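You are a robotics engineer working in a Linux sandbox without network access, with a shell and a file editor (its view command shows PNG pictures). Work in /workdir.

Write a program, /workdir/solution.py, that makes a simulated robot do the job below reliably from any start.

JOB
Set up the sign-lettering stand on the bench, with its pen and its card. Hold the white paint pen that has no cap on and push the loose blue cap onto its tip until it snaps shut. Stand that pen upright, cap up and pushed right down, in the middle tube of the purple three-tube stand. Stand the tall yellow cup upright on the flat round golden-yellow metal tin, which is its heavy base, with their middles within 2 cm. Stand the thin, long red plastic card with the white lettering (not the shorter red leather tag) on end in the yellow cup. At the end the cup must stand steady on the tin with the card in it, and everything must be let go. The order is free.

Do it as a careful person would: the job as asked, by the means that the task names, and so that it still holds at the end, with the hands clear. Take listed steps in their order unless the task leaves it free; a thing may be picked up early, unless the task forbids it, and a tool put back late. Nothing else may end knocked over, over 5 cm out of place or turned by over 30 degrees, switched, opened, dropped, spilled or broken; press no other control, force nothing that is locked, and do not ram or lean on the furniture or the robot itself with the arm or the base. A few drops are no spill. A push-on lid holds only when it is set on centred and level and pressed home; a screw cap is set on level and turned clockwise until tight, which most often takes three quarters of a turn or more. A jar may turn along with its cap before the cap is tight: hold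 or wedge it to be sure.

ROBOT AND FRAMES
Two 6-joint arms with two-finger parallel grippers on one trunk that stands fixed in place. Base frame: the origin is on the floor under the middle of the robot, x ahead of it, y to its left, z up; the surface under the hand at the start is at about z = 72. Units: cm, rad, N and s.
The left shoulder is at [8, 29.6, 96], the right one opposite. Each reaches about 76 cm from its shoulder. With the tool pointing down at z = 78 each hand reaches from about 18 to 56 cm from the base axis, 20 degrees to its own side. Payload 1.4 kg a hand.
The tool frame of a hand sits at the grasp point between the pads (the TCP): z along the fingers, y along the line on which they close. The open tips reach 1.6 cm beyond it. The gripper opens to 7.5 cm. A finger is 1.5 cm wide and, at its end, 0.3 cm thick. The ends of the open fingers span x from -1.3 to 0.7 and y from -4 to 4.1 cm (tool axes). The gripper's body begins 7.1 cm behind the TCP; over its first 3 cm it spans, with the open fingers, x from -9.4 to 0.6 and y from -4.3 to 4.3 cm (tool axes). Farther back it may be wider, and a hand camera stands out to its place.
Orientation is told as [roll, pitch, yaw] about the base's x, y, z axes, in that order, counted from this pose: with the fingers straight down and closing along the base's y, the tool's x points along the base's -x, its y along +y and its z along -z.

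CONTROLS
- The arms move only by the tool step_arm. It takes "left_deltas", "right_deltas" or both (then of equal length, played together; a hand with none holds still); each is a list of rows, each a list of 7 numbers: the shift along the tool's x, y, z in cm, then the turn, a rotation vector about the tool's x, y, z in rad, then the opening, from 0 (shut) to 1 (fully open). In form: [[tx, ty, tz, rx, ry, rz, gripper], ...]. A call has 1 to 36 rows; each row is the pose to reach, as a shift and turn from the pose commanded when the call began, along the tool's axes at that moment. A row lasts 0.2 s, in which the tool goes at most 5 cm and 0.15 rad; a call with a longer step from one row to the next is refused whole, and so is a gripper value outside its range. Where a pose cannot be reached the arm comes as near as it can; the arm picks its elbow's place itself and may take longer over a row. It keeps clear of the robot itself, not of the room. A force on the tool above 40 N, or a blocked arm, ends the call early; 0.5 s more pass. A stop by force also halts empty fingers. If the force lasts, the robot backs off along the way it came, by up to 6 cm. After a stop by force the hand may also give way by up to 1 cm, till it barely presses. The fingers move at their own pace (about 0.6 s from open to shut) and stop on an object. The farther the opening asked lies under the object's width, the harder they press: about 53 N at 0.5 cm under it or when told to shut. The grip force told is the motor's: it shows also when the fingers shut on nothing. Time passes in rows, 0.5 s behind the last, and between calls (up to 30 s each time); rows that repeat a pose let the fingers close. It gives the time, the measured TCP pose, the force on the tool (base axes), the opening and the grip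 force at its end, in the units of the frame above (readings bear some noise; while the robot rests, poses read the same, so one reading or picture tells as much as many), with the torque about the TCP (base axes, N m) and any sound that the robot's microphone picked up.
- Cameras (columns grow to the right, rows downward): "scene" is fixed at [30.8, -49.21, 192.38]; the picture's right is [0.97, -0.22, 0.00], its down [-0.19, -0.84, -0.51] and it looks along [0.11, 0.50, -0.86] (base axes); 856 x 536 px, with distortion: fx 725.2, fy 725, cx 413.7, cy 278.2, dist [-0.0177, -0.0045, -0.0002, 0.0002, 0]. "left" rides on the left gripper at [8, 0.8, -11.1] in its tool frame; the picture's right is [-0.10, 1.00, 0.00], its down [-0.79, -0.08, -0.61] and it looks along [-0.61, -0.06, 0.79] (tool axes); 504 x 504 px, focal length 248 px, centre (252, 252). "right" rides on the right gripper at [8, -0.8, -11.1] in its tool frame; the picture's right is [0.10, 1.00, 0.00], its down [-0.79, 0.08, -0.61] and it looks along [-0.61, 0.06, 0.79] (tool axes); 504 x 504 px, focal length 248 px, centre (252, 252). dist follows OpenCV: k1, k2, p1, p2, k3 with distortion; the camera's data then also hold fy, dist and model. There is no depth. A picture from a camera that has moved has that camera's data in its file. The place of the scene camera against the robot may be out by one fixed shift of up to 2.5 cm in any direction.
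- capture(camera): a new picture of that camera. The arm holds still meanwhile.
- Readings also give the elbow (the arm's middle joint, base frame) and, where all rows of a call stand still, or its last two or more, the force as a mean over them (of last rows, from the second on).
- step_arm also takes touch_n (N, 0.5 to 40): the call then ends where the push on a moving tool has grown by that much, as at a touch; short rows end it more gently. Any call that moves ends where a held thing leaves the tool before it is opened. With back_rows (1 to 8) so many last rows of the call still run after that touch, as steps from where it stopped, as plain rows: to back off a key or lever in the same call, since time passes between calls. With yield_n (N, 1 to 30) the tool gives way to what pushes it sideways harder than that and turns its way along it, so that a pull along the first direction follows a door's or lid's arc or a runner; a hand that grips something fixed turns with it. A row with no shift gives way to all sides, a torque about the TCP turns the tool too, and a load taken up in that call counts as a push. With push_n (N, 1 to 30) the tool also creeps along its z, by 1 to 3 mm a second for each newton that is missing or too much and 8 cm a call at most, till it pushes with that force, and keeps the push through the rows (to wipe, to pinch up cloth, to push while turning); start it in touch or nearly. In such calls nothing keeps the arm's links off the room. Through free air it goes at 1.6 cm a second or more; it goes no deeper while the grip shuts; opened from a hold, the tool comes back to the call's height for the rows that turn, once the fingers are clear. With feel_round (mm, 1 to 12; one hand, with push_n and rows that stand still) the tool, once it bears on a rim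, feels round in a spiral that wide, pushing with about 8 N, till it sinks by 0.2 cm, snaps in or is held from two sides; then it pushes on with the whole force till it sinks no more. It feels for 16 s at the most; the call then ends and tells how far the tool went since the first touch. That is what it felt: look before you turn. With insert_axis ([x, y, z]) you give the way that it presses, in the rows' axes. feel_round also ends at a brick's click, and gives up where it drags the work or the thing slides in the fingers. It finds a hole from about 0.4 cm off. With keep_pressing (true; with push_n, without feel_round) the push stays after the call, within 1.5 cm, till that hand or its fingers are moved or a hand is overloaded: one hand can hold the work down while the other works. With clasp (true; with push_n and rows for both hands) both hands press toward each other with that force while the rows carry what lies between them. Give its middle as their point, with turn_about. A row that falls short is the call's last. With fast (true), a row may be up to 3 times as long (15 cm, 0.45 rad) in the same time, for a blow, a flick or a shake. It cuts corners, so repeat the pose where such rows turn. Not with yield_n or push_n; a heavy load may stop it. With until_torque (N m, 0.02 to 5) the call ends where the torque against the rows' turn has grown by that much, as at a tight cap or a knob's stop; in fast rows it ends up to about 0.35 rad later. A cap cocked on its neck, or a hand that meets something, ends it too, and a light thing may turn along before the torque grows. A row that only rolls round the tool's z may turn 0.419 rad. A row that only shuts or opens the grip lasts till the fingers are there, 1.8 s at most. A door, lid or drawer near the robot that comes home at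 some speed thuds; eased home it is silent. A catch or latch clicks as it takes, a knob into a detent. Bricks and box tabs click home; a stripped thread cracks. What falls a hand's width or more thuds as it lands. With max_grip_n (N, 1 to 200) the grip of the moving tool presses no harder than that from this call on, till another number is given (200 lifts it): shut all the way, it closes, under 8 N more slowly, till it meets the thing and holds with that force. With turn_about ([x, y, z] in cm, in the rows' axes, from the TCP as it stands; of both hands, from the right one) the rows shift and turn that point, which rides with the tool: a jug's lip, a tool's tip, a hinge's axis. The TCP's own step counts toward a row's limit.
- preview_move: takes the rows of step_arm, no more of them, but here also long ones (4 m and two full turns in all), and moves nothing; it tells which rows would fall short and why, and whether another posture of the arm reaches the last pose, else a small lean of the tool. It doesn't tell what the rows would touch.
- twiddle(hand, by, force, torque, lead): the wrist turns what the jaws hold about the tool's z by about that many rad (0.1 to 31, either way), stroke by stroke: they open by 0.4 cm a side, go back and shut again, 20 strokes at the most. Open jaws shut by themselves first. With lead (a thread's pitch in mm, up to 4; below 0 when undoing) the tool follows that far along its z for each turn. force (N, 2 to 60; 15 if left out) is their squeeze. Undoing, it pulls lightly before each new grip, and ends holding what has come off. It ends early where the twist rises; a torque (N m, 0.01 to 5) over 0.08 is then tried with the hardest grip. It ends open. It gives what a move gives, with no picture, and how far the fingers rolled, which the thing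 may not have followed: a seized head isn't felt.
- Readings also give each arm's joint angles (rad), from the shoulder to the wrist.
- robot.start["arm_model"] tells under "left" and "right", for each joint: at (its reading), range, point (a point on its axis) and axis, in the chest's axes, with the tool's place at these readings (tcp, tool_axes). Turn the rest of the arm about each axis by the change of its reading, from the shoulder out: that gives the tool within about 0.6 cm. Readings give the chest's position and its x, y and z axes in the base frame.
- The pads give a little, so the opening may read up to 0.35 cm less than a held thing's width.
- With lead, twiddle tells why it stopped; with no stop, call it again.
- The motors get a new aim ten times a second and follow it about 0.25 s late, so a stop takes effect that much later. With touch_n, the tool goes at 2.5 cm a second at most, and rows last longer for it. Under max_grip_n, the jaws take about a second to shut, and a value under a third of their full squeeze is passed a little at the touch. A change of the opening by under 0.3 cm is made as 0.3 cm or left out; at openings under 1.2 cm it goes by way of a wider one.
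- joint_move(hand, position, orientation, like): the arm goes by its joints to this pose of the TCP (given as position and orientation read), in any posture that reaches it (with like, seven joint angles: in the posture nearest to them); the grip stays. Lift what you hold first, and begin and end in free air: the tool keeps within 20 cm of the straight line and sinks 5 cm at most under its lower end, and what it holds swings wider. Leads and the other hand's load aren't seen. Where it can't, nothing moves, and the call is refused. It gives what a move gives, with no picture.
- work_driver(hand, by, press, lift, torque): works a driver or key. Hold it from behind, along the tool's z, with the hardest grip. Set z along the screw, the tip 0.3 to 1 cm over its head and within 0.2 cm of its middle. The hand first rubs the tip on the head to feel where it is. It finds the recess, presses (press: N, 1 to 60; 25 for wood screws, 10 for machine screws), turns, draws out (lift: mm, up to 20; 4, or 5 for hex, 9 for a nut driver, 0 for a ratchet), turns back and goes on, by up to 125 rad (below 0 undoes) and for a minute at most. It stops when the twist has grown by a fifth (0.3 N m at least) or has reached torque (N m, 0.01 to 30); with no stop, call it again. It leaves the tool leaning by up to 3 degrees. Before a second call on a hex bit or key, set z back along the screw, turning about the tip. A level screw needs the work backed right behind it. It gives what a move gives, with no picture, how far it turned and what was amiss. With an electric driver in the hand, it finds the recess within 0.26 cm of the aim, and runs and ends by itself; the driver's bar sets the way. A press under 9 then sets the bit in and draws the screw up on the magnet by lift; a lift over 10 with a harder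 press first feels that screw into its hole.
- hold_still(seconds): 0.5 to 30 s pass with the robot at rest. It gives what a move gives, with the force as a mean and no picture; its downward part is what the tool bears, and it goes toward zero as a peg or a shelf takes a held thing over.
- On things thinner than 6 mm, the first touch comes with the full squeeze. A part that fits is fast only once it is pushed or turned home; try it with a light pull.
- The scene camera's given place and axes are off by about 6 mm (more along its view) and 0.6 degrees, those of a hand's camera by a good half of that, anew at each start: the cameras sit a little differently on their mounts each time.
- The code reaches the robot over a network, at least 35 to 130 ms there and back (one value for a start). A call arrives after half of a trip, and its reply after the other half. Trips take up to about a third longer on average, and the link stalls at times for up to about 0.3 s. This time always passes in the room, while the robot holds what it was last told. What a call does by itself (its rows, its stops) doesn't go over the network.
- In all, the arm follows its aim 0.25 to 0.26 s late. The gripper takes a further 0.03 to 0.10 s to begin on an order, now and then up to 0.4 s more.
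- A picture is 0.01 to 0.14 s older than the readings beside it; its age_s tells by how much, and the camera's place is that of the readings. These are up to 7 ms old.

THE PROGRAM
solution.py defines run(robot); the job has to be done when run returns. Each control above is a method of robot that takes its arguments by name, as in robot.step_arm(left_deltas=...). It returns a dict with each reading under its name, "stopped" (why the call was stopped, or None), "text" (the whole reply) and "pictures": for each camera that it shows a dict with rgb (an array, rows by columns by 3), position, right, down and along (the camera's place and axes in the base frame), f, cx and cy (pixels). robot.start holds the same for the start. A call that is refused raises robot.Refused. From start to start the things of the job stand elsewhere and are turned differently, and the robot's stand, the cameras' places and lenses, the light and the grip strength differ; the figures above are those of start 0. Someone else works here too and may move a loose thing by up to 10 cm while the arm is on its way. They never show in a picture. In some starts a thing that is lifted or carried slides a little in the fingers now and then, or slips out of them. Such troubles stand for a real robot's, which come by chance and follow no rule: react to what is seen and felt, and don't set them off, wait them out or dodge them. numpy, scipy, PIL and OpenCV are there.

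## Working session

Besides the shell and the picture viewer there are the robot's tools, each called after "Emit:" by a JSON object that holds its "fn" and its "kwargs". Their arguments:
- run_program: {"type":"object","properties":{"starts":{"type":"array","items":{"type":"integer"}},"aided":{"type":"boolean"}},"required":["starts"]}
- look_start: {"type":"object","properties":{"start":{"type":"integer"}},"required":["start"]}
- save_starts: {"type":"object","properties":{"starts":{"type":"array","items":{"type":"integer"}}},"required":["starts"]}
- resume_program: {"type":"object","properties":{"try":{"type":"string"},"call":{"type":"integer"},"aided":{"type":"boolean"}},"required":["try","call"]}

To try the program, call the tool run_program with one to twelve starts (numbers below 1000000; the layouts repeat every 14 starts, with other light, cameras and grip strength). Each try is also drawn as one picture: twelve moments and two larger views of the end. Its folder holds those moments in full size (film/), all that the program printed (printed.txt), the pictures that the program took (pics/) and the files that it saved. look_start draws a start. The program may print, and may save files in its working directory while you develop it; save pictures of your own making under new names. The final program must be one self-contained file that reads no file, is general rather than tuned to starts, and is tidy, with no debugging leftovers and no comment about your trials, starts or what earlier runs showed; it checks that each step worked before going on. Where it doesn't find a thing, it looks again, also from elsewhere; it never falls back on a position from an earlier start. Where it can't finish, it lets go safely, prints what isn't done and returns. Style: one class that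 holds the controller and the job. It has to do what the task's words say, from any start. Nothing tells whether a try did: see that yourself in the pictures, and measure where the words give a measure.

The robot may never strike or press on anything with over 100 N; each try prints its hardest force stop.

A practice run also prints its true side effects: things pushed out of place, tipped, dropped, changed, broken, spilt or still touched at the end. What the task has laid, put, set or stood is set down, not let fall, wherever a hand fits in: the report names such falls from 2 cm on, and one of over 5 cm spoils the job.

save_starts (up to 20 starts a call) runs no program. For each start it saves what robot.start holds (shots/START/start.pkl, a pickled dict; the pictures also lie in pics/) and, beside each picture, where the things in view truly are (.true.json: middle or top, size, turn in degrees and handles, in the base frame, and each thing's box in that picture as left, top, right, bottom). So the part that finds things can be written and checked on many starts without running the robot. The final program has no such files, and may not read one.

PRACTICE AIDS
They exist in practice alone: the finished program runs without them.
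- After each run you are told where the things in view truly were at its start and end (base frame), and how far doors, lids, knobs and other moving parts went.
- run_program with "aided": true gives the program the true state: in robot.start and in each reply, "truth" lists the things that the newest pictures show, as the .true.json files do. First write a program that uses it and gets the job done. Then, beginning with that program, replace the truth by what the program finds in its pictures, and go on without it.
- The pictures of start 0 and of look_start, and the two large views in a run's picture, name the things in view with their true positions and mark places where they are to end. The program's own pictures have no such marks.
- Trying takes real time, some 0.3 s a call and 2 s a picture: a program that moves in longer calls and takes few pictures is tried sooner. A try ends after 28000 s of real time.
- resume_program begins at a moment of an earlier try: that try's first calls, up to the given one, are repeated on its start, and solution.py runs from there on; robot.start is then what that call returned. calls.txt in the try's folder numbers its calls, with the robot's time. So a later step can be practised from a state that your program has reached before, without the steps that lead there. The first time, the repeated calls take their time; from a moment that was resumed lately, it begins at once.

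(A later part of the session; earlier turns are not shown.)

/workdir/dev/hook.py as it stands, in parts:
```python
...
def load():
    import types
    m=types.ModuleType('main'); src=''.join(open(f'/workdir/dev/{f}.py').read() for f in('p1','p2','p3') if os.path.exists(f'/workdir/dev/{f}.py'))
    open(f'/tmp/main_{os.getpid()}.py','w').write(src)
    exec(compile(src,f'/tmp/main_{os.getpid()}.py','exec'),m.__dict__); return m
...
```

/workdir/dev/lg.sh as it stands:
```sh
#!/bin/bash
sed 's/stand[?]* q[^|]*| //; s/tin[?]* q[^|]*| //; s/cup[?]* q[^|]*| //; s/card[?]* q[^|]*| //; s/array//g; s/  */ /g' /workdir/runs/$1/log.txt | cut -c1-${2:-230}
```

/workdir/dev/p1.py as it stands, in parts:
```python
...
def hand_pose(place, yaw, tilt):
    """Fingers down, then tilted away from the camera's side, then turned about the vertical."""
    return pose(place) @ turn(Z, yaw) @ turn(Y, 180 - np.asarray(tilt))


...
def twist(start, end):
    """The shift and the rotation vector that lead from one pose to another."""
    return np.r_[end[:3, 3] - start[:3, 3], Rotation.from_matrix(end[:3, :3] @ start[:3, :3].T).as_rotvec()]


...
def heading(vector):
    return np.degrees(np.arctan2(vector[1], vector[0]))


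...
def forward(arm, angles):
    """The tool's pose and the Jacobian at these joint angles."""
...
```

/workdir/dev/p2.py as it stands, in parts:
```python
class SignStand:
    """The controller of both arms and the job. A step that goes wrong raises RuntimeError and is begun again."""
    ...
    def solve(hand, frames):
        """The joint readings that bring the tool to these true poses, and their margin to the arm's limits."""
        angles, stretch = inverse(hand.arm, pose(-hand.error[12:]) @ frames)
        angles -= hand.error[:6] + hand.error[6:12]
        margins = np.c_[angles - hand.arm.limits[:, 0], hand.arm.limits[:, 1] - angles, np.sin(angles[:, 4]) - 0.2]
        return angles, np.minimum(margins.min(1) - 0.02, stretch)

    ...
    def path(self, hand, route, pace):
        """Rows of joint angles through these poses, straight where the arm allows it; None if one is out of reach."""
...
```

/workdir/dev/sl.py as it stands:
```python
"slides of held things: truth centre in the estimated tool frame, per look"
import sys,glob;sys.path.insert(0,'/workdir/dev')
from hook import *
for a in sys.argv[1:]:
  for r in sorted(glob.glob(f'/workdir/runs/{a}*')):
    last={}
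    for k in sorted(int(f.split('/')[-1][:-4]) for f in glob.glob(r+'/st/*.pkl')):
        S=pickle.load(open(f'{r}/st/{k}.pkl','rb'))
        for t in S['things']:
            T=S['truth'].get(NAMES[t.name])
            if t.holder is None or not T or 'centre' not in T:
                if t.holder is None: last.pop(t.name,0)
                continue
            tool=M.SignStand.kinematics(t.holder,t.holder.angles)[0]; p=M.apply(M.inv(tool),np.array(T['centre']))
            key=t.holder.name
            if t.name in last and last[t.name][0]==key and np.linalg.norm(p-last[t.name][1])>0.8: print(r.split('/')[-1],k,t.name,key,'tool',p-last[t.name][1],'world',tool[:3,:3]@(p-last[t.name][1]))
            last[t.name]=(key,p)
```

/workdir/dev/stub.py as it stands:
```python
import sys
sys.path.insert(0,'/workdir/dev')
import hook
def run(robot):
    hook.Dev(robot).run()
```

Emit:
{"fn": "run_program", "kwargs": {"starts": [0,9,10,11,12,13,14,15,16,17,18,19], "aided": true}}

```text
start 0: the program ran to its end; ended at 298 s after 189 calls; force stops 0; side effects: none; picture: runs/015_start0/film.png
truly, at the start (base frame, cm): paint pen middle [50.1, -4.9, 72.8], turned 91.0 degrees; paint pen stand middle well top [54.0, 15.0, 72.8], turned 0.0 degrees; pen cup middle [52.8, 40.6, 76.5], turned -63.0 degrees; wax tin middle [48.9, 4.0, 73.0], turned 24.0 degrees; colour swatch middle [48.7, 32.1, 72.2], turned -156.0 degrees; paint pen cap middle [48.0, -23.0, 74.0], turned 0.0 degrees; paint pen stand middle [54.0, 15.0, 74.4], turned 0.0 degrees; badge front middle [61.2, -43.5, 72.3], turned -88.0 degrees; badge back middle [61.2, -35.0, 72.3], turned -88.0 degrees; printed vase middle [65.1, 32.1, 76.5], turned 20.0 degrees; paint pot cap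 middle [67.5, 17.5, 77.2], turned -92.0 degrees; printed mount middle [61.0, 6.5, 72.9], turned -88.0 degrees; ball bearing middle [60.5, -23.5, 72.3], turned -92.0 degrees; leather key tag middle [63.0, -53.0, 72.2], turned -88.0 degrees; paint pot middle [67.5, 17.5, 74.7], turned -92.0 degrees
truly, at the end (base frame, cm): paint pen middle [54.3, 14.9, 78.9], turned 105.0 degrees; paint pen stand middle well top [54.0, 15.0, 72.8], turned 0.0 degrees; pen cup middle [49.2, 4.1, 78.5], turned -111.0 degrees; wax tin middle [48.9, 4.0, 73.0], turned 24.0 degrees; colour swatch middle [49.5, 4.1, 78.1], turned -54.0 degrees; pen tub top [49.2, 4.1, 74.4], turned -111.0 degrees; paint pen cap middle [54.3, 14.9, 84.3], turned -29.0 degrees; paint pen stand middle [54.0, 15.0, 74.4], turned 0.0 degrees; ball bearing middle [60.5, -23.5, 72.3], turned -92.0 degrees; badge back middle [61.2, -35.0, 72.3], turned -88.0 degrees; idler wheel middle [61.2, -15.0, 72.9], turned -88.0 degrees; printed vase middle [65.1, 32.1, 76.5], turned 20.0 degrees; ball bearing middle [64.5, -25.0, 72.3], turned -88.0 degrees; paint pot cap middle [67.5, 17.5, 77.2], turned -92.0 degrees; badge front middle [61.2, -43.5, 72.3], turned -88.0 degrees; printed mount middle [61.0, 6.5, 72.9], turned -88.0 degrees
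truly, parts that move: bench scale tare button slides from 0 (shut) to 3 (open) mm: -0 at the start, -0 to -0 on the way, -0 at the end; insert press power switch turns from 0 (shut) to 24 (open) degrees: -0 at the start, -0 to -0 on the way, -0 at the end; bench scale power switch turns from 0 (shut) to 24 (open) degrees: -0 at the start, -0 to -0 on the way, -0 at the end
The sign-lettering stand is set up.

start 9: the program ran to its end; ended at 320 s after 211 calls; force stops 0; side effects: none; picture: runs/015_start9/film.png
truly, at the start (base frame, cm): paint pen middle [50.1, -9.9, 72.8], turned 91.0 degrees; paint pen stand middle well top [54.0, 10.0, 72.8], turned 0.0 degrees; pen cup middle [50.2, 34.4, 76.5], turned 178.0 degrees; wax tin middle [50.4, -1.4, 73.0], turned -95.0 degrees; colour swatch middle [41.6, 33.0, 72.2], turned 156.0 degrees; pen tub top [50.2, 34.4, 72.4], turned 178.0 degrees; wheeled stand middle [10.5, 299.0, 33.7], turned 0.0 degrees; paint pen cap middle [48.0, -28.0, 74.0], turned 0.0 degrees; paint pen stand middle [54.0, 10.0, 74.4], turned 0.0 degrees; badge back middle [61.2, -40.0, 72.3], turned -88.0 degrees; badge front middle [61.2, -48.5, 72.3], turned -88.0 degrees; ball bearing middle [60.5, -28.5, 72.3], turned -92.0 degrees; printed vase middle [65.1, 27.1, 76.5], turned 20.0 degrees; game turret middle [54.0, 50.0, 74.8], turned -95.0 degrees; game turret middle [48.0, 56.0, 74.8], turned -88.0 degrees; printed vase middle [65.2, 38.0, 76.5], turned 0.0 degrees
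truly, at the end (base frame, cm): paint pen middle [54.3, 9.9, 78.9], turned 93.0 degrees; paint pen stand middle well top [54.0, 10.0, 72.8], turned 0.0 degrees; pen cup middle [50.5, -1.4, 78.5], turned 133.0 degrees; wax tin middle [50.4, -1.4, 73.0], turned -95.0 degrees; colour swatch middle [49.9, -0.6, 78.0], turned -56.0 degrees; pen tub top [50.5, -1.4, 74.4], turned 133.0 degrees; wheeled stand middle [10.5, 299.0, 33.7], turned 0.0 degrees; paint pen cap middle [54.3, 9.9, 84.3], turned 33.0 degrees; paint pen stand middle [54.0, 10.0, 74.4], turned 0.0 degrees; ball bearing middle [60.5, -28.5, 72.3], turned -92.0 degrees; idler wheel middle [61.2, -20.0, 72.9], turned -88.0 degrees; printed vase middle [65.1, 27.1, 76.5], turned 20.0 degrees; game turret middle [54.0, 50.0, 74.8], turned -95.0 degrees; badge back middle [61.2, -40.0, 72.3], turned -88.0 degrees; ball bearing middle [64.5, -30.0, 72.3], turned -88.0 degrees; printed vase middle [65.2, 38.0, 76.5], turned 0.0 degrees
truly, parts that move: bench scale tare button slides from 0 (shut) to 3 (open) mm: -0 at the start, -0 to -0 on the way, -0 at the end; insert press power switch turns from 0 (shut) to 24 (open) degrees: -0 at the start, -0 to -0 on the way, -0 at the end; bench scale power switch turns from 0 (shut) to 24 (open) degrees: -0 at the start, -0 to -0 on the way, -0 at the end; insert press ram slides from 0 (shut) to 58 (open) mm: -0 at the start, -0 to -0 on the way, -0 at the end
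The sign-lettering stand is set up.

start 10: the program ran to its end; ended at 296 s after 182 calls; force stops 0; side effects: none; picture: runs/015_start10/film.png
truly, at the start (base frame, cm): paint pen middle [50.1, -4.9, 72.8], turned 91.0 degrees; paint pen stand middle well top [54.0, 15.0, 72.8], turned 0.0 degrees; pen cup middle [54.7, 37.6, 76.5], turned 121.0 degrees; wax tin middle [51.7, 2.9, 73.0], turned 72.0 degrees; colour swatch middle [40.6, 22.1, 72.2], turned 153.0 degrees; wheeled stand middle [10.5, 304.0, 33.7], turned 0.0 degrees; paint pen cap middle [48.0, -23.0, 74.0], turned 0.0 degrees; paint pen stand middle [54.0, 15.0, 74.4], turned 0.0 degrees; badge front middle [61.2, -43.5, 72.3], turned -88.0 degrees; badge back middle [61.2, -35.0, 72.3], turned -88.0 degrees; printed vase middle [65.1, 32.1, 76.5], turned 20.0 degrees; ball bearing middle [60.5, -23.5, 72.3], turned -92.0 degrees; paint pot cap middle [67.5, 17.5, 77.2], turned -92.0 degrees
truly, at the end (base frame, cm): paint pen middle [54.3, 14.8, 78.9], turned 115.0 degrees; paint pen stand middle well top [54.0, 15.0, 72.8], turned 0.0 degrees; pen cup middle [47.7, 6.1, 78.5], turned 85.0 degrees; wax tin middle [47.6, 6.2, 73.0], turned 73.0 degrees; colour swatch middle [47.9, 6.2, 78.1], turned -174.0 degrees; pen tub top [47.7, 6.1, 74.4], turned 85.0 degrees; wheeled stand middle [10.5, 304.0, 33.7], turned 0.0 degrees; paint pen cap middle [54.3, 14.8, 84.3], turned 68.0 degrees; paint pen stand middle [54.0, 15.0, 74.4], turned 0.0 degrees; ball bearing middle [60.5, -23.5, 72.3], turned -92.0 degrees; badge back middle [61.2, -35.0, 72.3], turned -88.0 degrees; idler wheel middle [61.2, -15.0, 72.9], turned -88.0 degrees; printed vase middle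 [65.1, 32.1, 76.5], turned 20.0 degrees; ball bearing middle [64.5, -25.0, 72.3], turned -88.0 degrees; paint pot cap middle [67.5, 17.5, 77.2], turned -92.0 degrees; badge front middle [61.2, -43.5, 72.3], turned -88.0 degrees
truly, parts that move: bench scale tare button slides from 0 (shut) to 3 (open) mm: -0 at the start, -0 to -0 on the way, -0 at the end; insert press power switch turns from 0 (shut) to 24 (open) degrees: -0 at the start, -0 to -0 on the way, -0 at the end
The sign-lettering stand is set up.

start 11: the program ran to its end; ended at 1022 s after 586 calls; force stops 0; side effects: none; picture: runs/015_start11/film.png
truly, at the start (base frame, cm): paint pen middle [45.1, -9.9, 72.8], turned 91.0 degrees; paint pen stand middle well top [49.0, 10.0, 72.8], turned 0.0 degrees; pen cup middle [43.4, 35.0, 76.5], turned 141.0 degrees; wax tin middle [39.7, -1.2, 73.0], turned -7.0 degrees; colour swatch middle [33.2, 18.6, 72.2], turned -166.0 degrees; wheeled stand middle [5.5, 299.0, 33.7], turned 0.0 degrees; paint pen stand middle [49.0, 10.0, 74.4], turned 0.0 degrees; paint pen cap middle [43.0, -28.0, 74.0], turned 0.0 degrees; printed vase middle [60.1, 27.1, 76.5], turned 20.0 degrees; paint pot cap middle [62.5, 12.5, 77.2], turned -92.0 degrees; printed vase middle [60.2, 38.0, 76.5], turned 0.0 degrees; paint pot middle [62.5, 12.5, 74.7], turned -92.0 degrees; game turret middle [49.0, 50.0, 74.8], turned -95.0 degrees; badge back middle [56.2, -40.0, 72.3], turned -88.0 degrees; printed mount middle [56.0, 1.5, 72.9], turned -88.0 degrees; bench scale tare button middle [67.6, 25.3, 75.6], slid to -0.0 (shut 0.0, open 0.3)
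truly, at the end (base frame, cm): paint pen middle [49.1, 10.0, 78.9], turned 105.0 degrees; paint pen stand middle well top [49.0, 10.0, 72.8], turned 0.0 degrees; pen cup middle [39.9, -1.3, 78.5], turned 79.0 degrees; wax tin middle [39.7, -1.2, 73.0], turned -8.0 degrees; colour swatch middle [33.2, 18.6, 72.2], turned -166.0 degrees; pen tub top [39.9, -1.3, 74.4], turned 79.0 degrees; wheeled stand middle [5.5, 299.0, 33.7], turned 0.0 degrees; paint pen cap middle [49.1, 10.0, 84.3], turned -39.0 degrees; ball bearing middle [55.5, -28.5, 72.3], turned -92.0 degrees; idler wheel middle [56.2, -20.0, 72.9], turned -88.0 degrees; ball bearing middle [59.5, -30.0, 72.3], turned -88.0 degrees; badge back middle [56.2, -40.0, 72.3], turned -88.0 degrees; paint pen stand middle [49.0, 10.0, 74.4], turned 0.0 degrees; brass insert middle [55.5, -5.5, 72.6], turned -92.0 degrees; ball bearing middle [63.0, -28.0, 72.3], turned -95.0 degrees; idler wheel middle [63.0, -18.0, 72.9], turned -95.0 degrees
truly, parts that move: bench scale tare button slides from 0 (shut) to 3 (open) mm: -0 at the start, -0 to -0 on the way, -0 at the end; insert press power switch turns from 0 (shut) to 24 (open) degrees: -0 at the start, -0 to -0 on the way, -0 at the end
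stand_card: the card couldn't be picked up
stand_card: the card couldn't be picked up
stand_card: the card couldn't be picked up
stand_card: the card couldn't be picked up
Not done: the card is not in the cup

start 12: the program ran to its end; ended at 306 s after 188 calls; force stops 0; side effects: none; picture: runs/015_start12/film.png
truly, at the start (base frame, cm): paint pen middle [50.1, -9.9, 72.8], turned 91.0 degrees; paint pen stand middle well top [54.0, 10.0, 72.8], turned 0.0 degrees; pen cup middle [50.1, 34.8, 76.5], turned -50.0 degrees; wax tin middle [48.3, 0.3, 73.0], turned -102.0 degrees; colour swatch middle [39.8, 11.7, 72.2], turned 170.0 degrees; pen tub top [50.1, 34.8, 72.4], turned -50.0 degrees; wheeled stand middle [10.5, 299.0, 33.7], turned 0.0 degrees; paint pen cap middle [48.0, -28.0, 74.0], turned 0.0 degrees; badge front middle [61.2, -48.5, 72.3], turned -88.0 degrees; badge back middle [61.2, -40.0, 72.3], turned -88.0 degrees; leather key tag middle [63.0, -58.0, 72.2], turned -88.0 degrees; ball bearing middle [60.5, -28.5, 72.3], turned -92.0 degrees; paint pen stand middle [54.0, 10.0, 74.4], turned 0.0 degrees; badge front middle [68.0, -47.0, 72.3], turned -95.0 degrees; badge back middle [68.0, -39.0, 72.3], turned -95.0 degrees; leather key tag middle [68.0, -57.5, 72.2], turned -95.0 degrees
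truly, at the end (base frame, cm): paint pen middle [54.3, 9.8, 78.9], turned 101.0 degrees; paint pen stand middle well top [54.0, 10.0, 72.8], turned 0.0 degrees; pen cup middle [48.5, 0.1, 78.5], turned -101.0 degrees; wax tin middle [48.3, 0.3, 73.0], turned -102.0 degrees; colour swatch middle [48.6, 0.3, 78.1], turned -44.0 degrees; pen tub top [48.5, 0.1, 74.4], turned -101.0 degrees; wheeled stand middle [10.5, 299.0, 33.7], turned 0.0 degrees; paint pen cap middle [54.3, 9.8, 84.3], turned 124.0 degrees; paint pen stand middle [54.0, 10.0, 74.4], turned 0.0 degrees; ball bearing middle [60.5, -28.5, 72.3], turned -92.0 degrees; idler wheel middle [61.2, -20.0, 72.9], turned -88.0 degrees; printed vase middle [65.1, 27.1, 76.5], turned 20.0 degrees; game turret middle [54.0, 50.0, 74.8], turned -95.0 degrees; badge back middle [61.2, -40.0, 72.3], turned -88.0 degrees; printed vase middle [65.2, 38.0, 76.5], turned 0.0 degrees; ball bearing middle [64.5, -30.0, 72.3], turned -88.0 degrees
truly, parts that move: bench scale tare button slides from 0 (shut) to 3 (open) mm: -0 at the start, -0 to -0 on the way, -0 at the end; insert press power switch turns from 0 (shut) to 24 (open) degrees: -0 at the start, -0 to -0 on the way, -0 at the end
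The sign-lettering stand is set up.

start 13: the program ran to its end; ended at 323 s after 206 calls; force stops 0; side effects: none; picture: runs/015_start13/film.png
truly, at the start (base frame, cm): paint pen middle [50.1, -4.9, 72.8], turned 91.0 degrees; paint pen stand middle well top [54.0, 15.0, 72.8], turned 0.0 degrees; pen cup middle [46.4, 32.9, 76.5], turned -83.0 degrees; wax tin middle [49.2, 5.7, 73.0], turned -5.0 degrees; colour swatch middle [35.1, 18.8, 72.2], turned -111.0 degrees; pen tub top [46.4, 32.9, 72.4], turned -83.0 degrees; paint pen stand middle [54.0, 15.0, 74.4], turned 0.0 degrees; badge front middle [61.2, -43.5, 72.3], turned -88.0 degrees; paint pen cap middle [48.0, -23.0, 74.0], turned 0.0 degrees; badge back middle [61.2, -35.0, 72.3], turned -88.0 degrees; leather key tag middle [63.0, -53.0, 72.2], turned -88.0 degrees; printed vase middle [65.1, 32.1, 76.5], turned 20.0 degrees; paint pot cap middle [67.5, 17.5, 77.2], turned -92.0 degrees; badge front middle [68.0, -42.0, 72.3], turned -95.0 degrees; leather key tag middle [68.0, -52.5, 72.2], turned -95.0 degrees; printed mount middle [61.0, 6.5, 72.9], turned -88.0 degrees
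truly, at the end (base frame, cm): paint pen middle [54.3, 14.8, 78.9], turned 108.0 degrees; paint pen stand middle well top [54.0, 15.0, 72.8], turned 0.0 degrees; pen cup middle [49.0, 5.7, 78.5], turned -101.0 degrees; wax tin middle [49.2, 5.7, 73.0], turned -5.0 degrees; colour swatch middle [49.0, 5.6, 78.1], turned -143.0 degrees; pen tub top [49.0, 5.7, 74.4], turned -101.0 degrees; paint pen cap middle [54.3, 14.8, 84.3], turned -20.0 degrees; paint pen stand middle [54.0, 15.0, 74.4], turned 0.0 degrees; ball bearing middle [60.5, -23.5, 72.3], turned -92.0 degrees; badge back middle [61.2, -35.0, 72.3], turned -88.0 degrees; idler wheel middle [61.2, -15.0, 72.9], turned -88.0 degrees; printed vase middle [65.1, 32.1, 76.5], turned 20.0 degrees; ball bearing middle [64.5, -25.0, 72.3], turned -88.0 degrees; paint pot cap middle [67.5, 17.5, 77.2], turned -92.0 degrees; badge front middle [61.2, -43.5, 72.3], turned -88.0 degrees; printed mount middle [61.0, 6.5, 72.9], turned -88.0 degrees
truly, parts that move: bench scale tare button slides from 0 (shut) to 3 (open) mm: -0 at the start, -0 to -0 on the way, -0 at the end; insert press power switch turns from 0 (shut) to 24 (open) degrees: -0 at the start, -0 to -0 on the way, -0 at the end
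The sign-lettering stand is set up.

start 14: the program ran to its end; ended at 325 s after 201 calls; force stops 0; side effects: none; picture: runs/015_start14/film.png
truly, at the start (base frame, cm): paint pen middle [50.1, -4.9, 72.8], turned 91.0 degrees; paint pen stand middle well top [54.0, 15.0, 72.8], turned 0.0 degrees; pen cup middle [52.8, 40.6, 76.5], turned -63.0 degrees; wax tin middle [48.9, 4.0, 73.0], turned 24.0 degrees; colour swatch middle [48.7, 32.1, 72.2], turned -156.0 degrees; pen tub top [52.8, 40.6, 72.4], turned -63.0 degrees; paint pen cap middle [48.0, -23.0, 74.0], turned 0.0 degrees; badge front middle [61.2, -43.5, 72.3], turned -88.0 degrees; badge back middle [61.2, -35.0, 72.3], turned -88.0 degrees; leather key tag middle [63.0, -53.0, 72.2], turned -88.0 degrees; paint pen stand middle [54.0, 15.0, 74.4], turned 0.0 degrees; badge front middle [68.0, -42.0, 72.3], turned -95.0 degrees; ball bearing middle [60.5, -23.5, 72.3], turned -92.0 degrees; leather key tag middle [68.0, -52.5, 72.2], turned -95.0 degrees; badge back middle [68.0, -34.0, 72.3], turned -95.0 degrees; ball bearing middle [64.5, -25.0, 72.3], turned -88.0 degrees
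truly, at the end (base frame, cm): paint pen middle [54.4, 14.9, 78.9], turned 113.0 degrees; paint pen stand middle well top [54.1, 15.0, 72.8], turned 0.0 degrees; pen cup middle [48.9, 3.8, 78.5], turned -109.0 degrees; wax tin middle [48.9, 4.0, 73.0], turned 24.0 degrees; colour swatch middle [48.3, 4.7, 78.0], turned -56.0 degrees; pen tub top [48.9, 3.8, 74.4], turned -109.0 degrees; paint pen cap middle [54.4, 14.9, 84.3], turned -16.0 degrees; paint pen stand middle [54.1, 15.0, 74.4], turned 0.0 degrees; ball bearing middle [60.5, -23.5, 72.3], turned -92.0 degrees; badge back middle [61.2, -35.0, 72.3], turned -88.0 degrees; idler wheel middle [61.2, -15.0, 72.9], turned -88.0 degrees; printed vase middle [65.1, 32.1, 76.5], turned 20.0 degrees; ball bearing middle [64.5, -25.0, 72.3], turned -88.0 degrees; paint pot cap middle [67.5, 17.5, 77.2], turned -92.0 degrees; badge front middle [61.2, -43.5, 72.3], turned -88.0 degrees; printed mount middle [61.0, 6.5, 72.9], turned -88.0 degrees
truly, parts that move: bench scale tare button slides from 0 (shut) to 3 (open) mm: -0 at the start, -0 to -0 on the way, -0 at the end; insert press power switch turns from 0 (shut) to 24 (open) degrees: -0 at the start, -0 to -0 on the way, -0 at the end
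The sign-lettering stand is set up.

start 15: the program ran to its end; ended at 328 s after 221 calls; force stops 0; side effects: none; picture: runs/015_start15/film.png
truly, at the start (base frame, cm): paint pen middle [50.1, -9.9, 72.8], turned 91.0 degrees; paint pen stand middle well top [54.0, 10.0, 72.8], turned 0.0 degrees; pen cup middle [50.1, 33.3, 76.5], turned -119.0 degrees; wax tin middle [46.6, -2.0, 73.0], turned -165.0 degrees; colour swatch middle [51.8, 23.4, 72.2], turned -94.0 degrees; wheeled stand middle [10.5, 299.0, 33.7], turned 0.0 degrees; paint pen cap middle [48.0, -28.0, 74.0], turned 0.0 degrees; paint pen stand middle [54.0, 10.0, 74.4], turned 0.0 degrees; printed vase middle [65.1, 27.1, 76.5], turned 20.0 degrees; game turret middle [54.0, 50.0, 74.8], turned -95.0 degrees; printed vase middle [65.2, 38.0, 76.5], turned 0.0 degrees; paint pot cap middle [67.5, 12.5, 77.2], turned -92.0 degrees; badge back middle [61.2, -40.0, 72.3], turned -88.0 degrees; badge front middle [61.2, -48.5, 72.3], turned -88.0 degrees; game turret middle [48.0, 56.0, 74.8], turned -88.0 degrees; paint pot middle [67.5, 12.5, 74.7], turned -92.0 degrees
truly, at the end (base frame, cm): paint pen middle [54.3, 9.9, 78.9], turned 93.0 degrees; paint pen stand middle well top [54.0, 10.0, 72.8], turned 0.0 degrees; pen cup middle [46.8, -2.2, 78.5], turned -171.0 degrees; wax tin middle [46.6, -2.0, 73.0], turned -165.0 degrees; colour swatch middle [46.9, -2.5, 78.2], turned -56.0 degrees; pen tub top [46.8, -2.2, 74.4], turned -171.0 degrees; wheeled stand middle [10.5, 299.0, 33.7], turned 0.0 degrees; paint pen cap middle [54.3, 9.9, 84.3], turned 36.0 degrees; paint pen stand middle [54.0, 10.0, 74.4], turned 0.0 degrees; ball bearing middle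 [60.5, -28.5, 72.3], turned -92.0 degrees; idler wheel middle [61.2, -20.0, 72.9], turned -88.0 degrees; printed vase middle [65.1, 27.1, 76.5], turned 20.0 degrees; game turret middle [54.0, 50.0, 74.8], turned -95.0 degrees; badge back middle [61.2, -40.0, 72.3], turned -88.0 degrees; ball bearing middle [64.5, -30.0, 72.3], turned -88.0 degrees; printed vase middle [65.2, 38.0, 76.5], turned 0.0 degrees
truly, parts that move: bench scale tare button slides from 0 (shut) to 3 (open) mm: -0 at the start, -0 to -0 on the way, -0 at the end; insert press power switch turns from 0 (shut) to 24 (open) degrees: -0 at the start, -0 to -0 on the way, -0 at the end
The sign-lettering stand is set up.

start 16: the program ran to its end; ended at 314 s after 189 calls; force stops 0; side effects: none; picture: runs/015_start16/film.png
truly, at the start (base frame, cm): paint pen middle [50.1, -9.9, 72.8], turned 91.0 degrees; paint pen stand middle well top [54.0, 10.0, 72.8], turned 0.0 degrees; pen cup middle [50.1, 28.3, 76.5], turned 107.0 degrees; wax tin middle [49.1, -1.5, 73.0], turned -80.0 degrees; colour swatch middle [38.4, 27.7, 72.2], turned 103.0 degrees; wheeled stand middle [10.5, 299.0, 33.7], turned 0.0 degrees; paint pen stand middle [54.0, 10.0, 74.4], turned 0.0 degrees; paint pen cap middle [48.0, -28.0, 74.0], turned 0.0 degrees; printed vase middle [65.1, 27.1, 76.5], turned 20.0 degrees; game turret middle [54.0, 50.0, 74.8], turned -95.0 degrees; printed vase middle [65.2, 38.0, 76.5], turned 0.0 degrees; paint pot cap middle [67.5, 12.5, 77.2], turned -92.0 degrees; game turret middle [48.0, 56.0, 74.8], turned -88.0 degrees; badge back middle [61.2, -40.0, 72.3], turned -88.0 degrees; badge front middle [61.2, -48.5, 72.3], turned -88.0 degrees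; paint pot middle [67.5, 12.5, 74.7], turned -92.0 degrees
truly, at the end (base frame, cm): paint pen middle [54.3, 9.8, 78.9], turned 103.0 degrees; paint pen stand middle well top [54.0, 10.0, 72.8], turned 0.0 degrees; pen cup middle [49.4, -1.1, 78.5], turned 70.0 degrees; wax tin middle [49.1, -1.5, 73.0], turned -80.0 degrees; colour swatch middle [49.4, -1.4, 78.1], turned -54.0 degrees; pen tub top [49.4, -1.1, 74.4], turned 70.0 degrees; wheeled stand middle [10.5, 299.0, 33.7], turned 0.0 degrees; paint pen cap middle [54.3, 9.8, 84.3], turned 48.0 degrees; paint pen stand middle [54.0, 10.0, 74.4], turned 0.0 degrees; ball bearing middle [60.5, -28.5, 72.3], turned -92.0 degrees; idler wheel middle [61.2, -20.0, 72.9], turned -88.0 degrees; printed vase middle [65.1, 27.1, 76.5], turned 20.0 degrees; game turret middle [54.0, 50.0, 74.8], turned -95.0 degrees; badge back middle [61.2, -40.0, 72.3], turned -88.0 degrees; ball bearing middle [64.5, -30.0, 72.3], turned -88.0 degrees; printed vase middle [65.2, 38.0, 76.5], turned 0.0 degrees
truly, parts that move: bench scale tare button slides from 0 (shut) to 3 (open) mm: -0 at the start, -0 to -0 on the way, -0 at the end; insert press power switch turns from 0 (shut) to 24 (open) degrees: -0 at the start, -0 to -0 on the way, -0 at the end
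The sign-lettering stand is set up.

start 17: the program ran to its end; ended at 303 s after 197 calls; force stops 0; side effects: none; picture: runs/015_start17/film.png
truly, at the start (base frame, cm): paint pen middle [50.1, -14.9, 72.8], turned 91.0 degrees; paint pen stand middle well top [54.0, 5.0, 72.8], turned 0.0 degrees; pen cup middle [46.4, 26.4, 76.5], turned 45.0 degrees; wax tin middle [47.6, -7.4, 73.0], turned -102.0 degrees; colour swatch middle [37.1, 28.0, 72.2], turned -87.0 degrees; wheeled stand middle [10.5, 294.0, 33.7], turned 0.0 degrees; paint pen cap middle [48.0, -33.0, 74.0], turned 0.0 degrees; paint pen stand middle [54.0, 5.0, 74.4], turned 0.0 degrees; badge front middle [61.2, -53.5, 72.3], turned -88.0 degrees; badge back middle [61.2, -45.0, 72.3], turned -88.0 degrees; printed vase middle [65.1, 22.1, 76.5], turned 20.0 degrees; paint pot cap middle [67.5, 7.5, 77.2], turned -92.0 degrees; ball bearing middle [60.5, -33.5, 72.3], turned -92.0 degrees; printed vase middle [65.2, 33.0, 76.5], turned 0.0 degrees; game turret middle [54.0, 45.0, 74.8], turned -95.0 degrees; paint pot middle [67.5, 7.5, 74.7], turned -92.0 degrees
truly, at the end (base frame, cm): paint pen middle [54.3, 4.9, 78.9], turned 74.0 degrees; paint pen stand middle well top [54.0, 5.0, 72.8], turned 0.0 degrees; pen cup middle [47.5, -7.4, 78.5], turned 4.0 degrees; wax tin middle [47.6, -7.4, 73.0], turned -102.0 degrees; colour swatch middle [47.8, -7.5, 78.1], turned -61.0 degrees; pen tub top [47.5, -7.4, 74.4], turned 4.0 degrees; wheeled stand middle [10.5, 294.0, 33.7], turned 0.0 degrees; paint pen cap middle [54.3, 4.9, 84.3], turned 55.0 degrees; game turret middle [54.0, 45.0, 74.8], turned -95.0 degrees; idler wheel middle [61.2, -25.0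, 72.9], turned -88.0 degrees; game turret middle [48.0, 51.0, 74.8], turned -88.0 degrees; ball bearing middle [60.5, -33.5, 72.3], turned -92.0 degrees; paint pen stand middle [54.0, 5.0, 74.4], turned 0.0 degrees; printed vase middle [65.1, 22.1, 76.5], turned 20.0 degrees; printed vase middle [65.2, 33.0, 76.5], turned 0.0 degrees; brass insert middle [60.5, -10.5, 72.6], turned -92.0 degrees
truly, parts that move: bench scale tare button slides from 0 (shut) to 3 (open) mm: -0 at the start, -0 to -0 on the way, -0 at the end; insert press power switch turns from 0 (shut) to 24 (open) degrees: -0 at the start, -0 to -0 on the way, -0 at the end
The sign-lettering stand is set up.

start 18: the program ran to its end; ended at 311 s after 195 calls; force stops 0; side effects: none; picture: runs/015_start18/film.png
truly, at the start (base frame, cm): paint pen middle [45.1, -14.9, 72.8], turned 91.0 degrees; paint pen stand middle well top [49.0, 5.0, 72.8], turned 0.0 degrees; pen cup middle [44.7, 31.1, 76.5], turned 170.0 degrees; wax tin middle [39.8, -5.8, 73.0], turned 32.0 degrees; colour swatch middle [50.9, 15.9, 72.2], turned -42.0 degrees; wheeled stand middle [5.5, 294.0, 33.7], turned 0.0 degrees; paint pen stand middle [49.0, 5.0, 74.4], turned 0.0 degrees; paint pen cap middle [43.0, -33.0, 74.0], turned 0.0 degrees; printed vase middle [60.1, 22.1, 76.5], turned 20.0 degrees; printed vase middle [60.2, 33.0, 76.5], turned 0.0 degrees; game turret middle [49.0, 45.0, 74.8], turned -95.0 degrees; paint pot cap middle [62.5, 7.5, 77.2], turned -92.0 degrees; game turret middle [43.0, 51.0, 74.8], turned -88.0 degrees; paint pot middle [62.5, 7.5, 74.7], turned -92.0 degrees; bench scale tare button middle [67.6, 20.3, 75.6], slid to -0.0 (shut 0.0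, open 0.3); badge back middle [56.2, -45.0, 72.3], turned -88.0 degrees
truly, at the end (base frame, cm): paint pen middle [49.3, 4.8, 78.9], turned 95.0 degrees; paint pen stand middle well top [49.0, 5.0, 72.8], turned 0.0 degrees; pen cup middle [39.8, -5.8, 78.5], turned 116.0 degrees; wax tin middle [39.8, -5.8, 73.0], turned 32.0 degrees; colour swatch middle [39.8, -6.2, 78.2], turned -55.0 degrees; pen tub top [39.8, -5.8, 74.4], turned 116.0 degrees; wheeled stand middle [5.5, 294.0, 33.7], turned 0.0 degrees; paint pen cap middle [49.3, 4.8, 84.3], turned 29.0 degrees; idler wheel middle [56.2, -25.0, 72.9], turned -88.0 degrees; game turret middle [49.0, 45.0, 74.8], turned -95.0 degrees; ball bearing middle [55.5, -33.5, 72.3], turned -92.0 degrees; printed vase middle [60.1, 22.1, 76.5], turned 20.0 degrees; printed vase middle [60.2, 33.0, 76.5], turned 0.0 degrees; game turret middle [43.0, 51.0, 74.8], turned -88.0 degrees; paint pen stand middle [49.0, 5.0, 74.4], turned 0.0 degrees; brass insert middle [55.5, -10.5, 72.6], turned -92.0 degrees
truly, parts that move: bench scale tare button slides from 0 (shut) to 3 (open) mm: -0 at the start, -0 to -0 on the way, -0 at the end; insert press power switch turns from 0 (shut) to 24 (open) degrees: -0 at the start, -0 to -0 on the way, -0 at the end; bench scale power switch turns from 0 (shut) to 24 (open) degrees: -0 at the start, -0 to -0 on the way, -0 at the end
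The sign-lettering stand is set up.

start 19: the program ran to its end; ended at 317 s after 205 calls; force stops 0; side effects: none; picture: runs/015_start19/film.png
truly, at the start (base frame, cm): paint pen middle [50.1, -9.9, 72.8], turned 91.0 degrees; paint pen stand middle well top [54.0, 10.0, 72.8], turned 0.0 degrees; pen cup middle [53.1, 32.0, 76.5], turned -138.0 degrees; wax tin middle [49.8, -1.3, 73.0], turned 98.0 degrees; colour swatch middle [37.4, 13.6, 72.2], turned -18.0 degrees; wheeled stand middle [10.5, 299.0, 33.7], turned 0.0 degrees; paint pen stand middle [54.0, 10.0, 74.4], turned 0.0 degrees; paint pen cap middle [48.0, -28.0, 74.0], turned 0.0 degrees; printed vase middle [65.1, 27.1, 76.5], turned 20.0 degrees; paint pot cap middle [67.5, 12.5, 77.2], turned -92.0 degrees; game turret middle [54.0, 50.0, 74.8], turned -95.0 degrees; printed vase middle [65.2, 38.0, 76.5], turned 0.0 degrees; printed mount middle [61.0, 1.5, 72.9], turned -88.0 degrees; paint pot middle [67.5, 12.5, 74.7], turned -92.0 degrees; badge back middle [61.2, -40.0, 72.3], turned -88.0 degrees; badge front middle [61.2, -48.5, 72.3], turned -88.0 degrees
truly, at the end (base frame, cm): paint pen middle [54.3, 9.9, 78.9], turned 106.0 degrees; paint pen stand middle well top [54.0, 10.0, 72.8], turned 0.0 degrees; pen cup middle [49.9, -1.4, 78.5], turned -179.0 degrees; wax tin middle [49.8, -1.3, 73.0], turned 98.0 degrees; colour swatch middle [49.7, -1.7, 78.1], turned -45.0 degrees; pen tub top [49.9, -1.4, 74.4], turned -179.0 degrees; wheeled stand middle [10.5, 299.0, 33.7], turned 0.0 degrees; paint pen cap middle [54.3, 9.9, 84.3], turned 53.0 degrees; paint pen stand middle [54.0, 10.0, 74.4], turned 0.0 degrees; ball bearing middle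 [60.5, -28.5, 72.3], turned -92.0 degrees; idler wheel middle [61.2, -20.0, 72.9], turned -88.0 degrees; printed vase middle [65.1, 27.1, 76.5], turned 20.0 degrees; game turret middle [54.0, 50.0, 74.8], turned -95.0 degrees; badge back middle [61.2, -40.0, 72.3], turned -88.0 degrees; ball bearing middle [64.5, -30.0, 72.3], turned -88.0 degrees; printed vase middle [65.2, 38.0, 76.5], turned 0.0 degrees
truly, parts that move: bench scale tare button slides from 0 (shut) to 3 (open) mm: -0 at the start, -0 to -0 on the way, -0 at the end; insert press power switch turns from 0 (shut) to 24 (open) degrees: -0 at the start, -0 to -0 on the way, -0 at the end
The sign-lettering stand is set up.
```

```bash
cd /workdir; export OMP_NUM_THREADS=1 OPENBLAS_NUM_THREADS=1; grep -n "stand_cup" runs/015_start11/log.txt; awk '/stand_cup/{f=1} f' runs/015_start11/log.txt | sed 's/  */ /g; s/stand[?]* q[^|]*| //; s/tin[?]* q[^|]*| //; s/cup[?]* q[^|]*| //; s/| pen.*//' | cut -c1-180 | head -42; python3 dev/sl.py 015; for s in 0 9 10 12 13 14 15 16 17 18 19; do echo "== $s: $(grep -cE 'FAIL' runs/015_start$s/log.txt) fails; hooks $(grep -c hook_on runs/015_start$s/log.txt); False looks: $(grep -E 'look.*False' runs/015_start$s/log.txt | cut -d' ' -f1,3-5 | tr '\n' ' ')"; done
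```

```text
136:[136] stand_cup 
[136] stand_cup 
[136] lay_down left 
[137] grip left 4.95 w 5.0 f 0.0
[138] travel left [28.2 17.3 80.3] err [-0.06 0.06 0.04] [-0.1 0.1 0.3] F[-0.4, -0.8, 2.0]
[139] look l ['card'] True 0.1s card q1.00 s1.0 m3[-0.29 -0.1 -0.03]
[140] reply None ["left hand out of reach, approached as far as the arm can: row 3 (row 3: the arm would meet the robot's body; short by 0.8 cm and 0.0 rad)"]
[141] reply None ["left hand out of reach, approached as far as the arm can: row 1 (row 1: the arm would meet the robot's body; short by 0.4 cm and 0.017 rad)"]
[146] move left [29.2 17.5 77.5] err [-0.65 0.07 0.88] [0.3 0.7 0.1] F[0.5, 0.2, 0.0]
[147] look l ['card'] True 0.1s card q1.00 s1.0 m2[-0.28 -0.1 -0.03]
[148] reply None ["left hand out of reach, approached as far as the arm can: row 7 (row 7: the arm would meet the robot's body; short by 1.6 cm and 0.017 rad)"]
[154] move left [30.3 17.8 74.4] err [-1.72 -0.41 4.04] [0.1 0.4 0.4] F[-1.3, 0.5, 0.8]
[155] look l ['card'] True 0.1s card q0.97 s1.0 m2[-0.28 -0.1 -0.03]
[157] reply None ["left hand out of reach, approached as far as the arm can: row 7 (row 7: the arm would meet the robot's body; short by 0.4 cm and 0.0 rad)"]
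[157] move left [30.5 17.9 73.6] err [-1.96 -0.52 5.18] [ 0.2 -0.1 0.3] F[0.1, -0.4, 2.5]
[158] grip left 0 25 w 0.0 f 29.2
[159] grip left 4.95 w 4.99 f 0.0
[160] move left [27.2 17. 82.4] err [-2.2 -0.57 5.01] [0. 0.3 0.5] F[0.0, 1.1, -1.8]
[161] look l ['card'] True 0.1s card q0.97 s1.0 m2[-0.28 -0.1 -0.03]
[162] grip left 4.95 w 4.99 f 0.1
[163] travel left [28.2 17.3 80.3] err [-2.19 -0.35 5.13] [0.3 0.2 0.7] F[-0.7, -0.8, 1.9]
[164] look l ['card'] True 0.1s card q1.00 s1.0 m2[-0.28 -0.1 -0.03]
[172] move left [29.2 17.5 77.5] err [-2.83 0.06 4.45] [0.8 1.8 0.7] F[-1.3, -1.2, 1.2]
[173] look l ['card'] True 0.1s card q0.96 s1.0 m2[-0.27 -0.1 -0.03]
[181] move left [30.3 17.8 74.4] err [-1.96 -0.42 4.68] [-0. 0.7 0.3] F[-3.3, 0.5, 1.3]
[182] look l ['card'] True 0.1s card q0.98 s1.0 m2[-0.27 -0.1 -0.03]
[184] move left [30.6 17.9 73.6] err [-1.99 -0.52 5.24] [0.1 0.1 0.4] F[0.4, -0.5, 1.7]
[185] grip left 0 25 w 0.0 f 7.8
[186] grip left 4.95 w 4.96 f 0.1
[188] move left [27.2 17. 82.3] err [-2.14 -0.56 5.06] [-0. 0.5 0.6] F[0.6, 0.2, -2.4]
[189] look l ['card'] True 0.1s card q1.00 s1.0 m2[-0.27 -0.1 -0.03]
[190] grip left 4.95 w 4.96 f 0.0
[191] travel left [28.2 17.3 80.3] err [-2.29 -0.43 5.05] [0.3 0.3 0.5] F[-0.5, -0.2, 1.0]
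[192] look l ['card'] True 0.1s card q1.00 s1.0 m2[-0.27 -0.1 -0.03]
[200] move left [29.2 17.5 77.5] err [-2.8 0.05 4.44] [0.8 1.5 0.4] F[-0.9, 0.6, 1.3]
[201] look l ['card'] True 0.1s card q1.00 s1.0 m1[-0.27 -0.1 -0.03]
[209] move left [30.3 17.8 74.4] err [-2.07 -0.34 4.63] [0.3 0.8 0.5] F[-1.0, 1.0, 0.5]
[210] look l ['card'] True 0.1s card q1.00 s1.0 m1[-0.27 -0.1 -0.03]
[212] move left [30.6 17.9 73.6] err [-1.93 -0.58 5.24] [ 0.3 -0.1 0.5] F[-0.3, -0.6, 2.0]
[213] grip left 0 25 w 0.0 f 16.6
[214] grip left 4.95 w 4.94 f 0.0
[216] move left [27.3 16.9 82.5] err [-2.23 -0.51 5.06] [0.1 0.2 0.5] F[0.1, 1.1, -2.2]
[217] look l ['card'] True 0.1s card q0.97 s1.0 m1[-0.27 -0.09 -0.03]
015_start10 169 card right tool [0.56 0.14 0.77] world [-0.17  0.02 -0.94]
015_start13 149 cup left tool [0.64 0.18 1.24] world [ 0.11  0.15 -1.39]
015_start18 63 pen right tool [-0.22 -0.77  0.19] world [ 0.51  0.28 -0.58]
== 0: 0 fails; hooks 1; False looks: 
== 9: 0 fails; hooks 1; False looks: [10] r ['cup'] False [109] l ['pen', 'cap'] 
== 10: 0 fails; hooks 1; False looks: 
== 12: 0 fails; hooks 1; False looks: 
== 13: 0 fails; hooks 1; False looks: 
== 14: 0 fails; hooks 1; False looks: [80] l ['pen', 'cap'] 
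== 15: 0 fails; hooks 1; False looks: 
== 16: 0 fails; hooks 1; False looks: 
== 17: 0 fails; hooks 1; False looks: 
== 18: 0 fails; hooks 1; False looks: [100] l ['pen', 'cap'] 
== 19: 0 fails; hooks 1; False looks: [77] r ['pen', 'cap'] [100] l ['pen', 'cap'] 
```

```bash
cd /workdir; export OMP_NUM_THREADS=1 OPENBLAS_NUM_THREADS=1; grep -h "reply" runs/01[2-5]*/log.txt | sed 's/^\[[0-9]*\] *//; s/[0-9.]\+/N/g' | cut -c1-200 | sort | uniq -c | sort -rn | head; cat > solution.py <<'E'
import sys,pickle
sys.path.insert(0,'/workdir/dev')
import numpy as np, hook
M=hook.M
def run(robot):
    d=M.SignStand(robot); rng=np.random.default_rng(0); out=[]
    for h in d.hands:
        n=0
        while n<(900 if h is d.left else 300):
            p=[rng.uniform(22,46),h.side*rng.uniform(-22,42),rng.uniform(73,96)]
            yaw=M.heading(p-h.arm.point[0])+rng.uniform(-120,120)*rng.uniform(0.2,1); f=M.hand_pose(p,yaw,rng.uniform(-10,75))
            a,m=d.solve(h,f)
            if m[0]<0.02: continue
            rows=np.linspace(h.angles,a[0],7)[1:]; o=M.inv(M.forward(h.arm,h.aim)[0])
            st=[[*map(float,M.twist(np.eye(4),o@M.forward(h.arm,r)[0])),1.0] for r in rows]
            try: t=robot.preview_move(**{h.name+'_deltas':st})['text']
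            except robot.Refused as e: t='REF '+str(e)
            out.append((h.name,rows,t)); n+=1
    pickle.dump(out,open('probe.pkl','wb'))
E
```

```text
     21 reply None ['heard: snap']
      4 reply None ["left hand out of reach, approached as far as the arm can: row N (row N: the arm would meet the robot's body; short by N cm and N rad)"]
```

Emit:
{"fn": "run_program", "kwargs": {"starts": [11], "aided": true}}

```text
start 11: the program ran to its end; ended at 54 s after 1200 calls; force stops 0; side effects: none; picture: runs/016_start11/film.png
truly, at the start (base frame, cm): paint pen middle [45.1, -9.9, 72.8], turned 91.0 degrees; paint pen stand middle well top [49.0, 10.0, 72.8], turned 0.0 degrees; pen cup middle [43.4, 35.0, 76.5], turned 141.0 degrees; wax tin middle [39.7, -1.2, 73.0], turned -7.0 degrees; colour swatch middle [33.2, 18.6, 72.2], turned -166.0 degrees; wheeled stand middle [5.5, 299.0, 33.7], turned 0.0 degrees; paint pen stand middle [49.0, 10.0, 74.4], turned 0.0 degrees; paint pen cap middle [43.0, -28.0, 74.0], turned 0.0 degrees; printed vase middle [60.1, 27.1, 76.5], turned 20.0 degrees; paint pot cap middle [62.5, 12.5, 77.2], turned -92.0 degrees; printed vase middle [60.2, 38.0, 76.5], turned 0.0 degrees; paint pot middle [62.5, 12.5, 74.7], turned -92.0 degrees; game turret middle [49.0, 50.0, 74.8], turned -95.0 degrees; badge back middle [56.2, -40.0, 72.3], turned -88.0 degrees; printed mount middle [56.0, 1.5, 72.9], turned -88.0 degrees; bench scale tare button middle [67.6, 25.3, 75.6], slid to -0.0 (shut 0.0, open 0.3)
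truly, at the end (base frame, cm): paint pen middle [45.1, -9.9, 72.8], turned 91.0 degrees; paint pen stand middle well top [49.0, 10.0, 72.8], turned 0.0 degrees; pen cup middle [43.4, 35.0, 76.5], turned 141.0 degrees; wax tin middle [39.7, -1.2, 73.0], turned -7.0 degrees; colour swatch middle [33.2, 18.6, 72.2], turned -166.0 degrees; wheeled stand middle [5.5, 299.0, 33.7], turned 0.0 degrees; paint pen stand middle [49.0, 10.0, 74.4], turned 0.0 degrees; paint pen cap middle [43.0, -28.0, 74.0], turned 0.0 degrees; printed vase middle [60.1, 27.1, 76.5], turned 20.0 degrees; paint pot cap middle [62.5, 12.5, 77.2], turned -92.0 degrees; printed vase middle [60.2, 38.0, 76.5], turned 0.0 degrees; paint pot middle [62.5, 12.5, 74.7], turned -92.0 degrees; game turret middle [49.0, 50.0, 74.8], turned -95.0 degrees; badge back middle [56.2, -40.0, 72.3], turned -88.0 degrees; printed mount middle [56.0, 1.5, 72.9], turned -88.0 degrees; bench scale tare button middle [67.6, 25.3, 75.6], slid to -0.0 (shut 0.0, open 0.3)
truly, parts that move: bench scale tare button slides from 0 (shut) to 3 (open) mm: -0 at the start, -0 to -0 on the way, -0 at the end
```

```bash
cd /workdir; cp dev/stub.py solution.py; export OMP_NUM_THREADS=1 OPENBLAS_NUM_THREADS=1; python3 - <<'E'
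import pickle,re,collections,numpy as np
P=pickle.load(open('runs/016_start11/probe.pkl','rb'))
c=collections.Counter()
for h,r,t in P:
    for w in set(re.findall(r'row \d+: ([^;)]*)',t)) or ['ok']: c[re.sub(r'[\d.]+','N',w)]+=1
print(c)
seen=set()
for h,r,t in P:
    k=re.sub(r'[-\d.]+','N',t)
    if k not in seen and len(seen)<7: seen.add(k); print(repr(t[:600]))
S=pickle.load(open('shots/11/start.pkl','rb')); m=S['arm_model']['left']
for k in m: print(k,np.round(m[k],2).tolist())
E
```

```text
Counter({'ok': 1100, "the arm would meet the robot's body": 82, 'the arm would meet the other arm': 18})
'every row is in reach'
"left hand would fall short: row 5, 6 (row 5: the arm would meet the robot's body; short by 2.2 cm and 0.07 rad; no clear posture reaches the last pose from here)"
"left hand would fall short: row 6 (row 6: the arm would meet the robot's body; short by 2.2 cm and 0.052 rad; no clear posture reaches the last pose from here; it does with the tool turned by [-0.192, 0.157, -0.105] rad about the base axes)"
"left hand would fall short: row 4, 5, 6 (row 4: the arm would meet the robot's body; short by 2.3 cm and 0.14 rad; no clear posture reaches the last pose from here)"
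"left hand would fall short: row 6 (row 6: the arm would meet the robot's body; short by 9.5 cm and 0.192 rad; no clear posture reaches the last pose from here)"
"left hand would fall short: row 5, 6 (row 5: the arm would meet the robot's body; short by 2.0 cm and 0.105 rad; no clear posture reaches the last pose from here; it does with the tool turned by [-0.175, 0.052, -0.192] rad about the base axes)"
"left hand would fall short: row 6 (row 6: the arm would meet the robot's body; short by 1.8 cm and 0.227 rad; another posture of the arm reaches the last pose)"
at [0.19, 0.29, 0.0, 1.52, 1.32, 1.56, 0.19]
range [[-2.58, 3.02], [-1.54, 2.06], [0.0, 0.0], [0.03, 3.05], [-1.54, 1.54], [0.03, 3.11], [-2.06, 2.06]]
point [[6.0, 30.0, -4.09], [7.96, 29.61, 0.0], [7.96, 29.61, 0.0], [15.47, 28.15, 25.27], [40.23, 23.3, 25.12], [44.12, 22.55, 17.73], [40.25, 23.27, 14.19]]
axis [[0.0, 0.0, -1.0], [0.19, 0.98, 0.0], [0.0, 0.0, 0.0], [0.19, 0.98, 0.0], [0.19, 0.98, 0.0], [0.98, -0.19, 0.0], [-0.0, 0.01, 1.0]]Traceback (most recent call last):
  File "<stdin>", line 12, in <module>
    return _wrapfunc(a, 'round', decimals=decimals, out=out)
    return _wrapit(obj, method, *args, **kwds)
    result = getattr(arr, method)(*args, **kwds)
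numpy._core._exceptions._UFuncOutputCastingError: Cannot cast ufunc 'multiply' output from dtype('float64') to dtype('bool') with casting rule 'same_kind'
```

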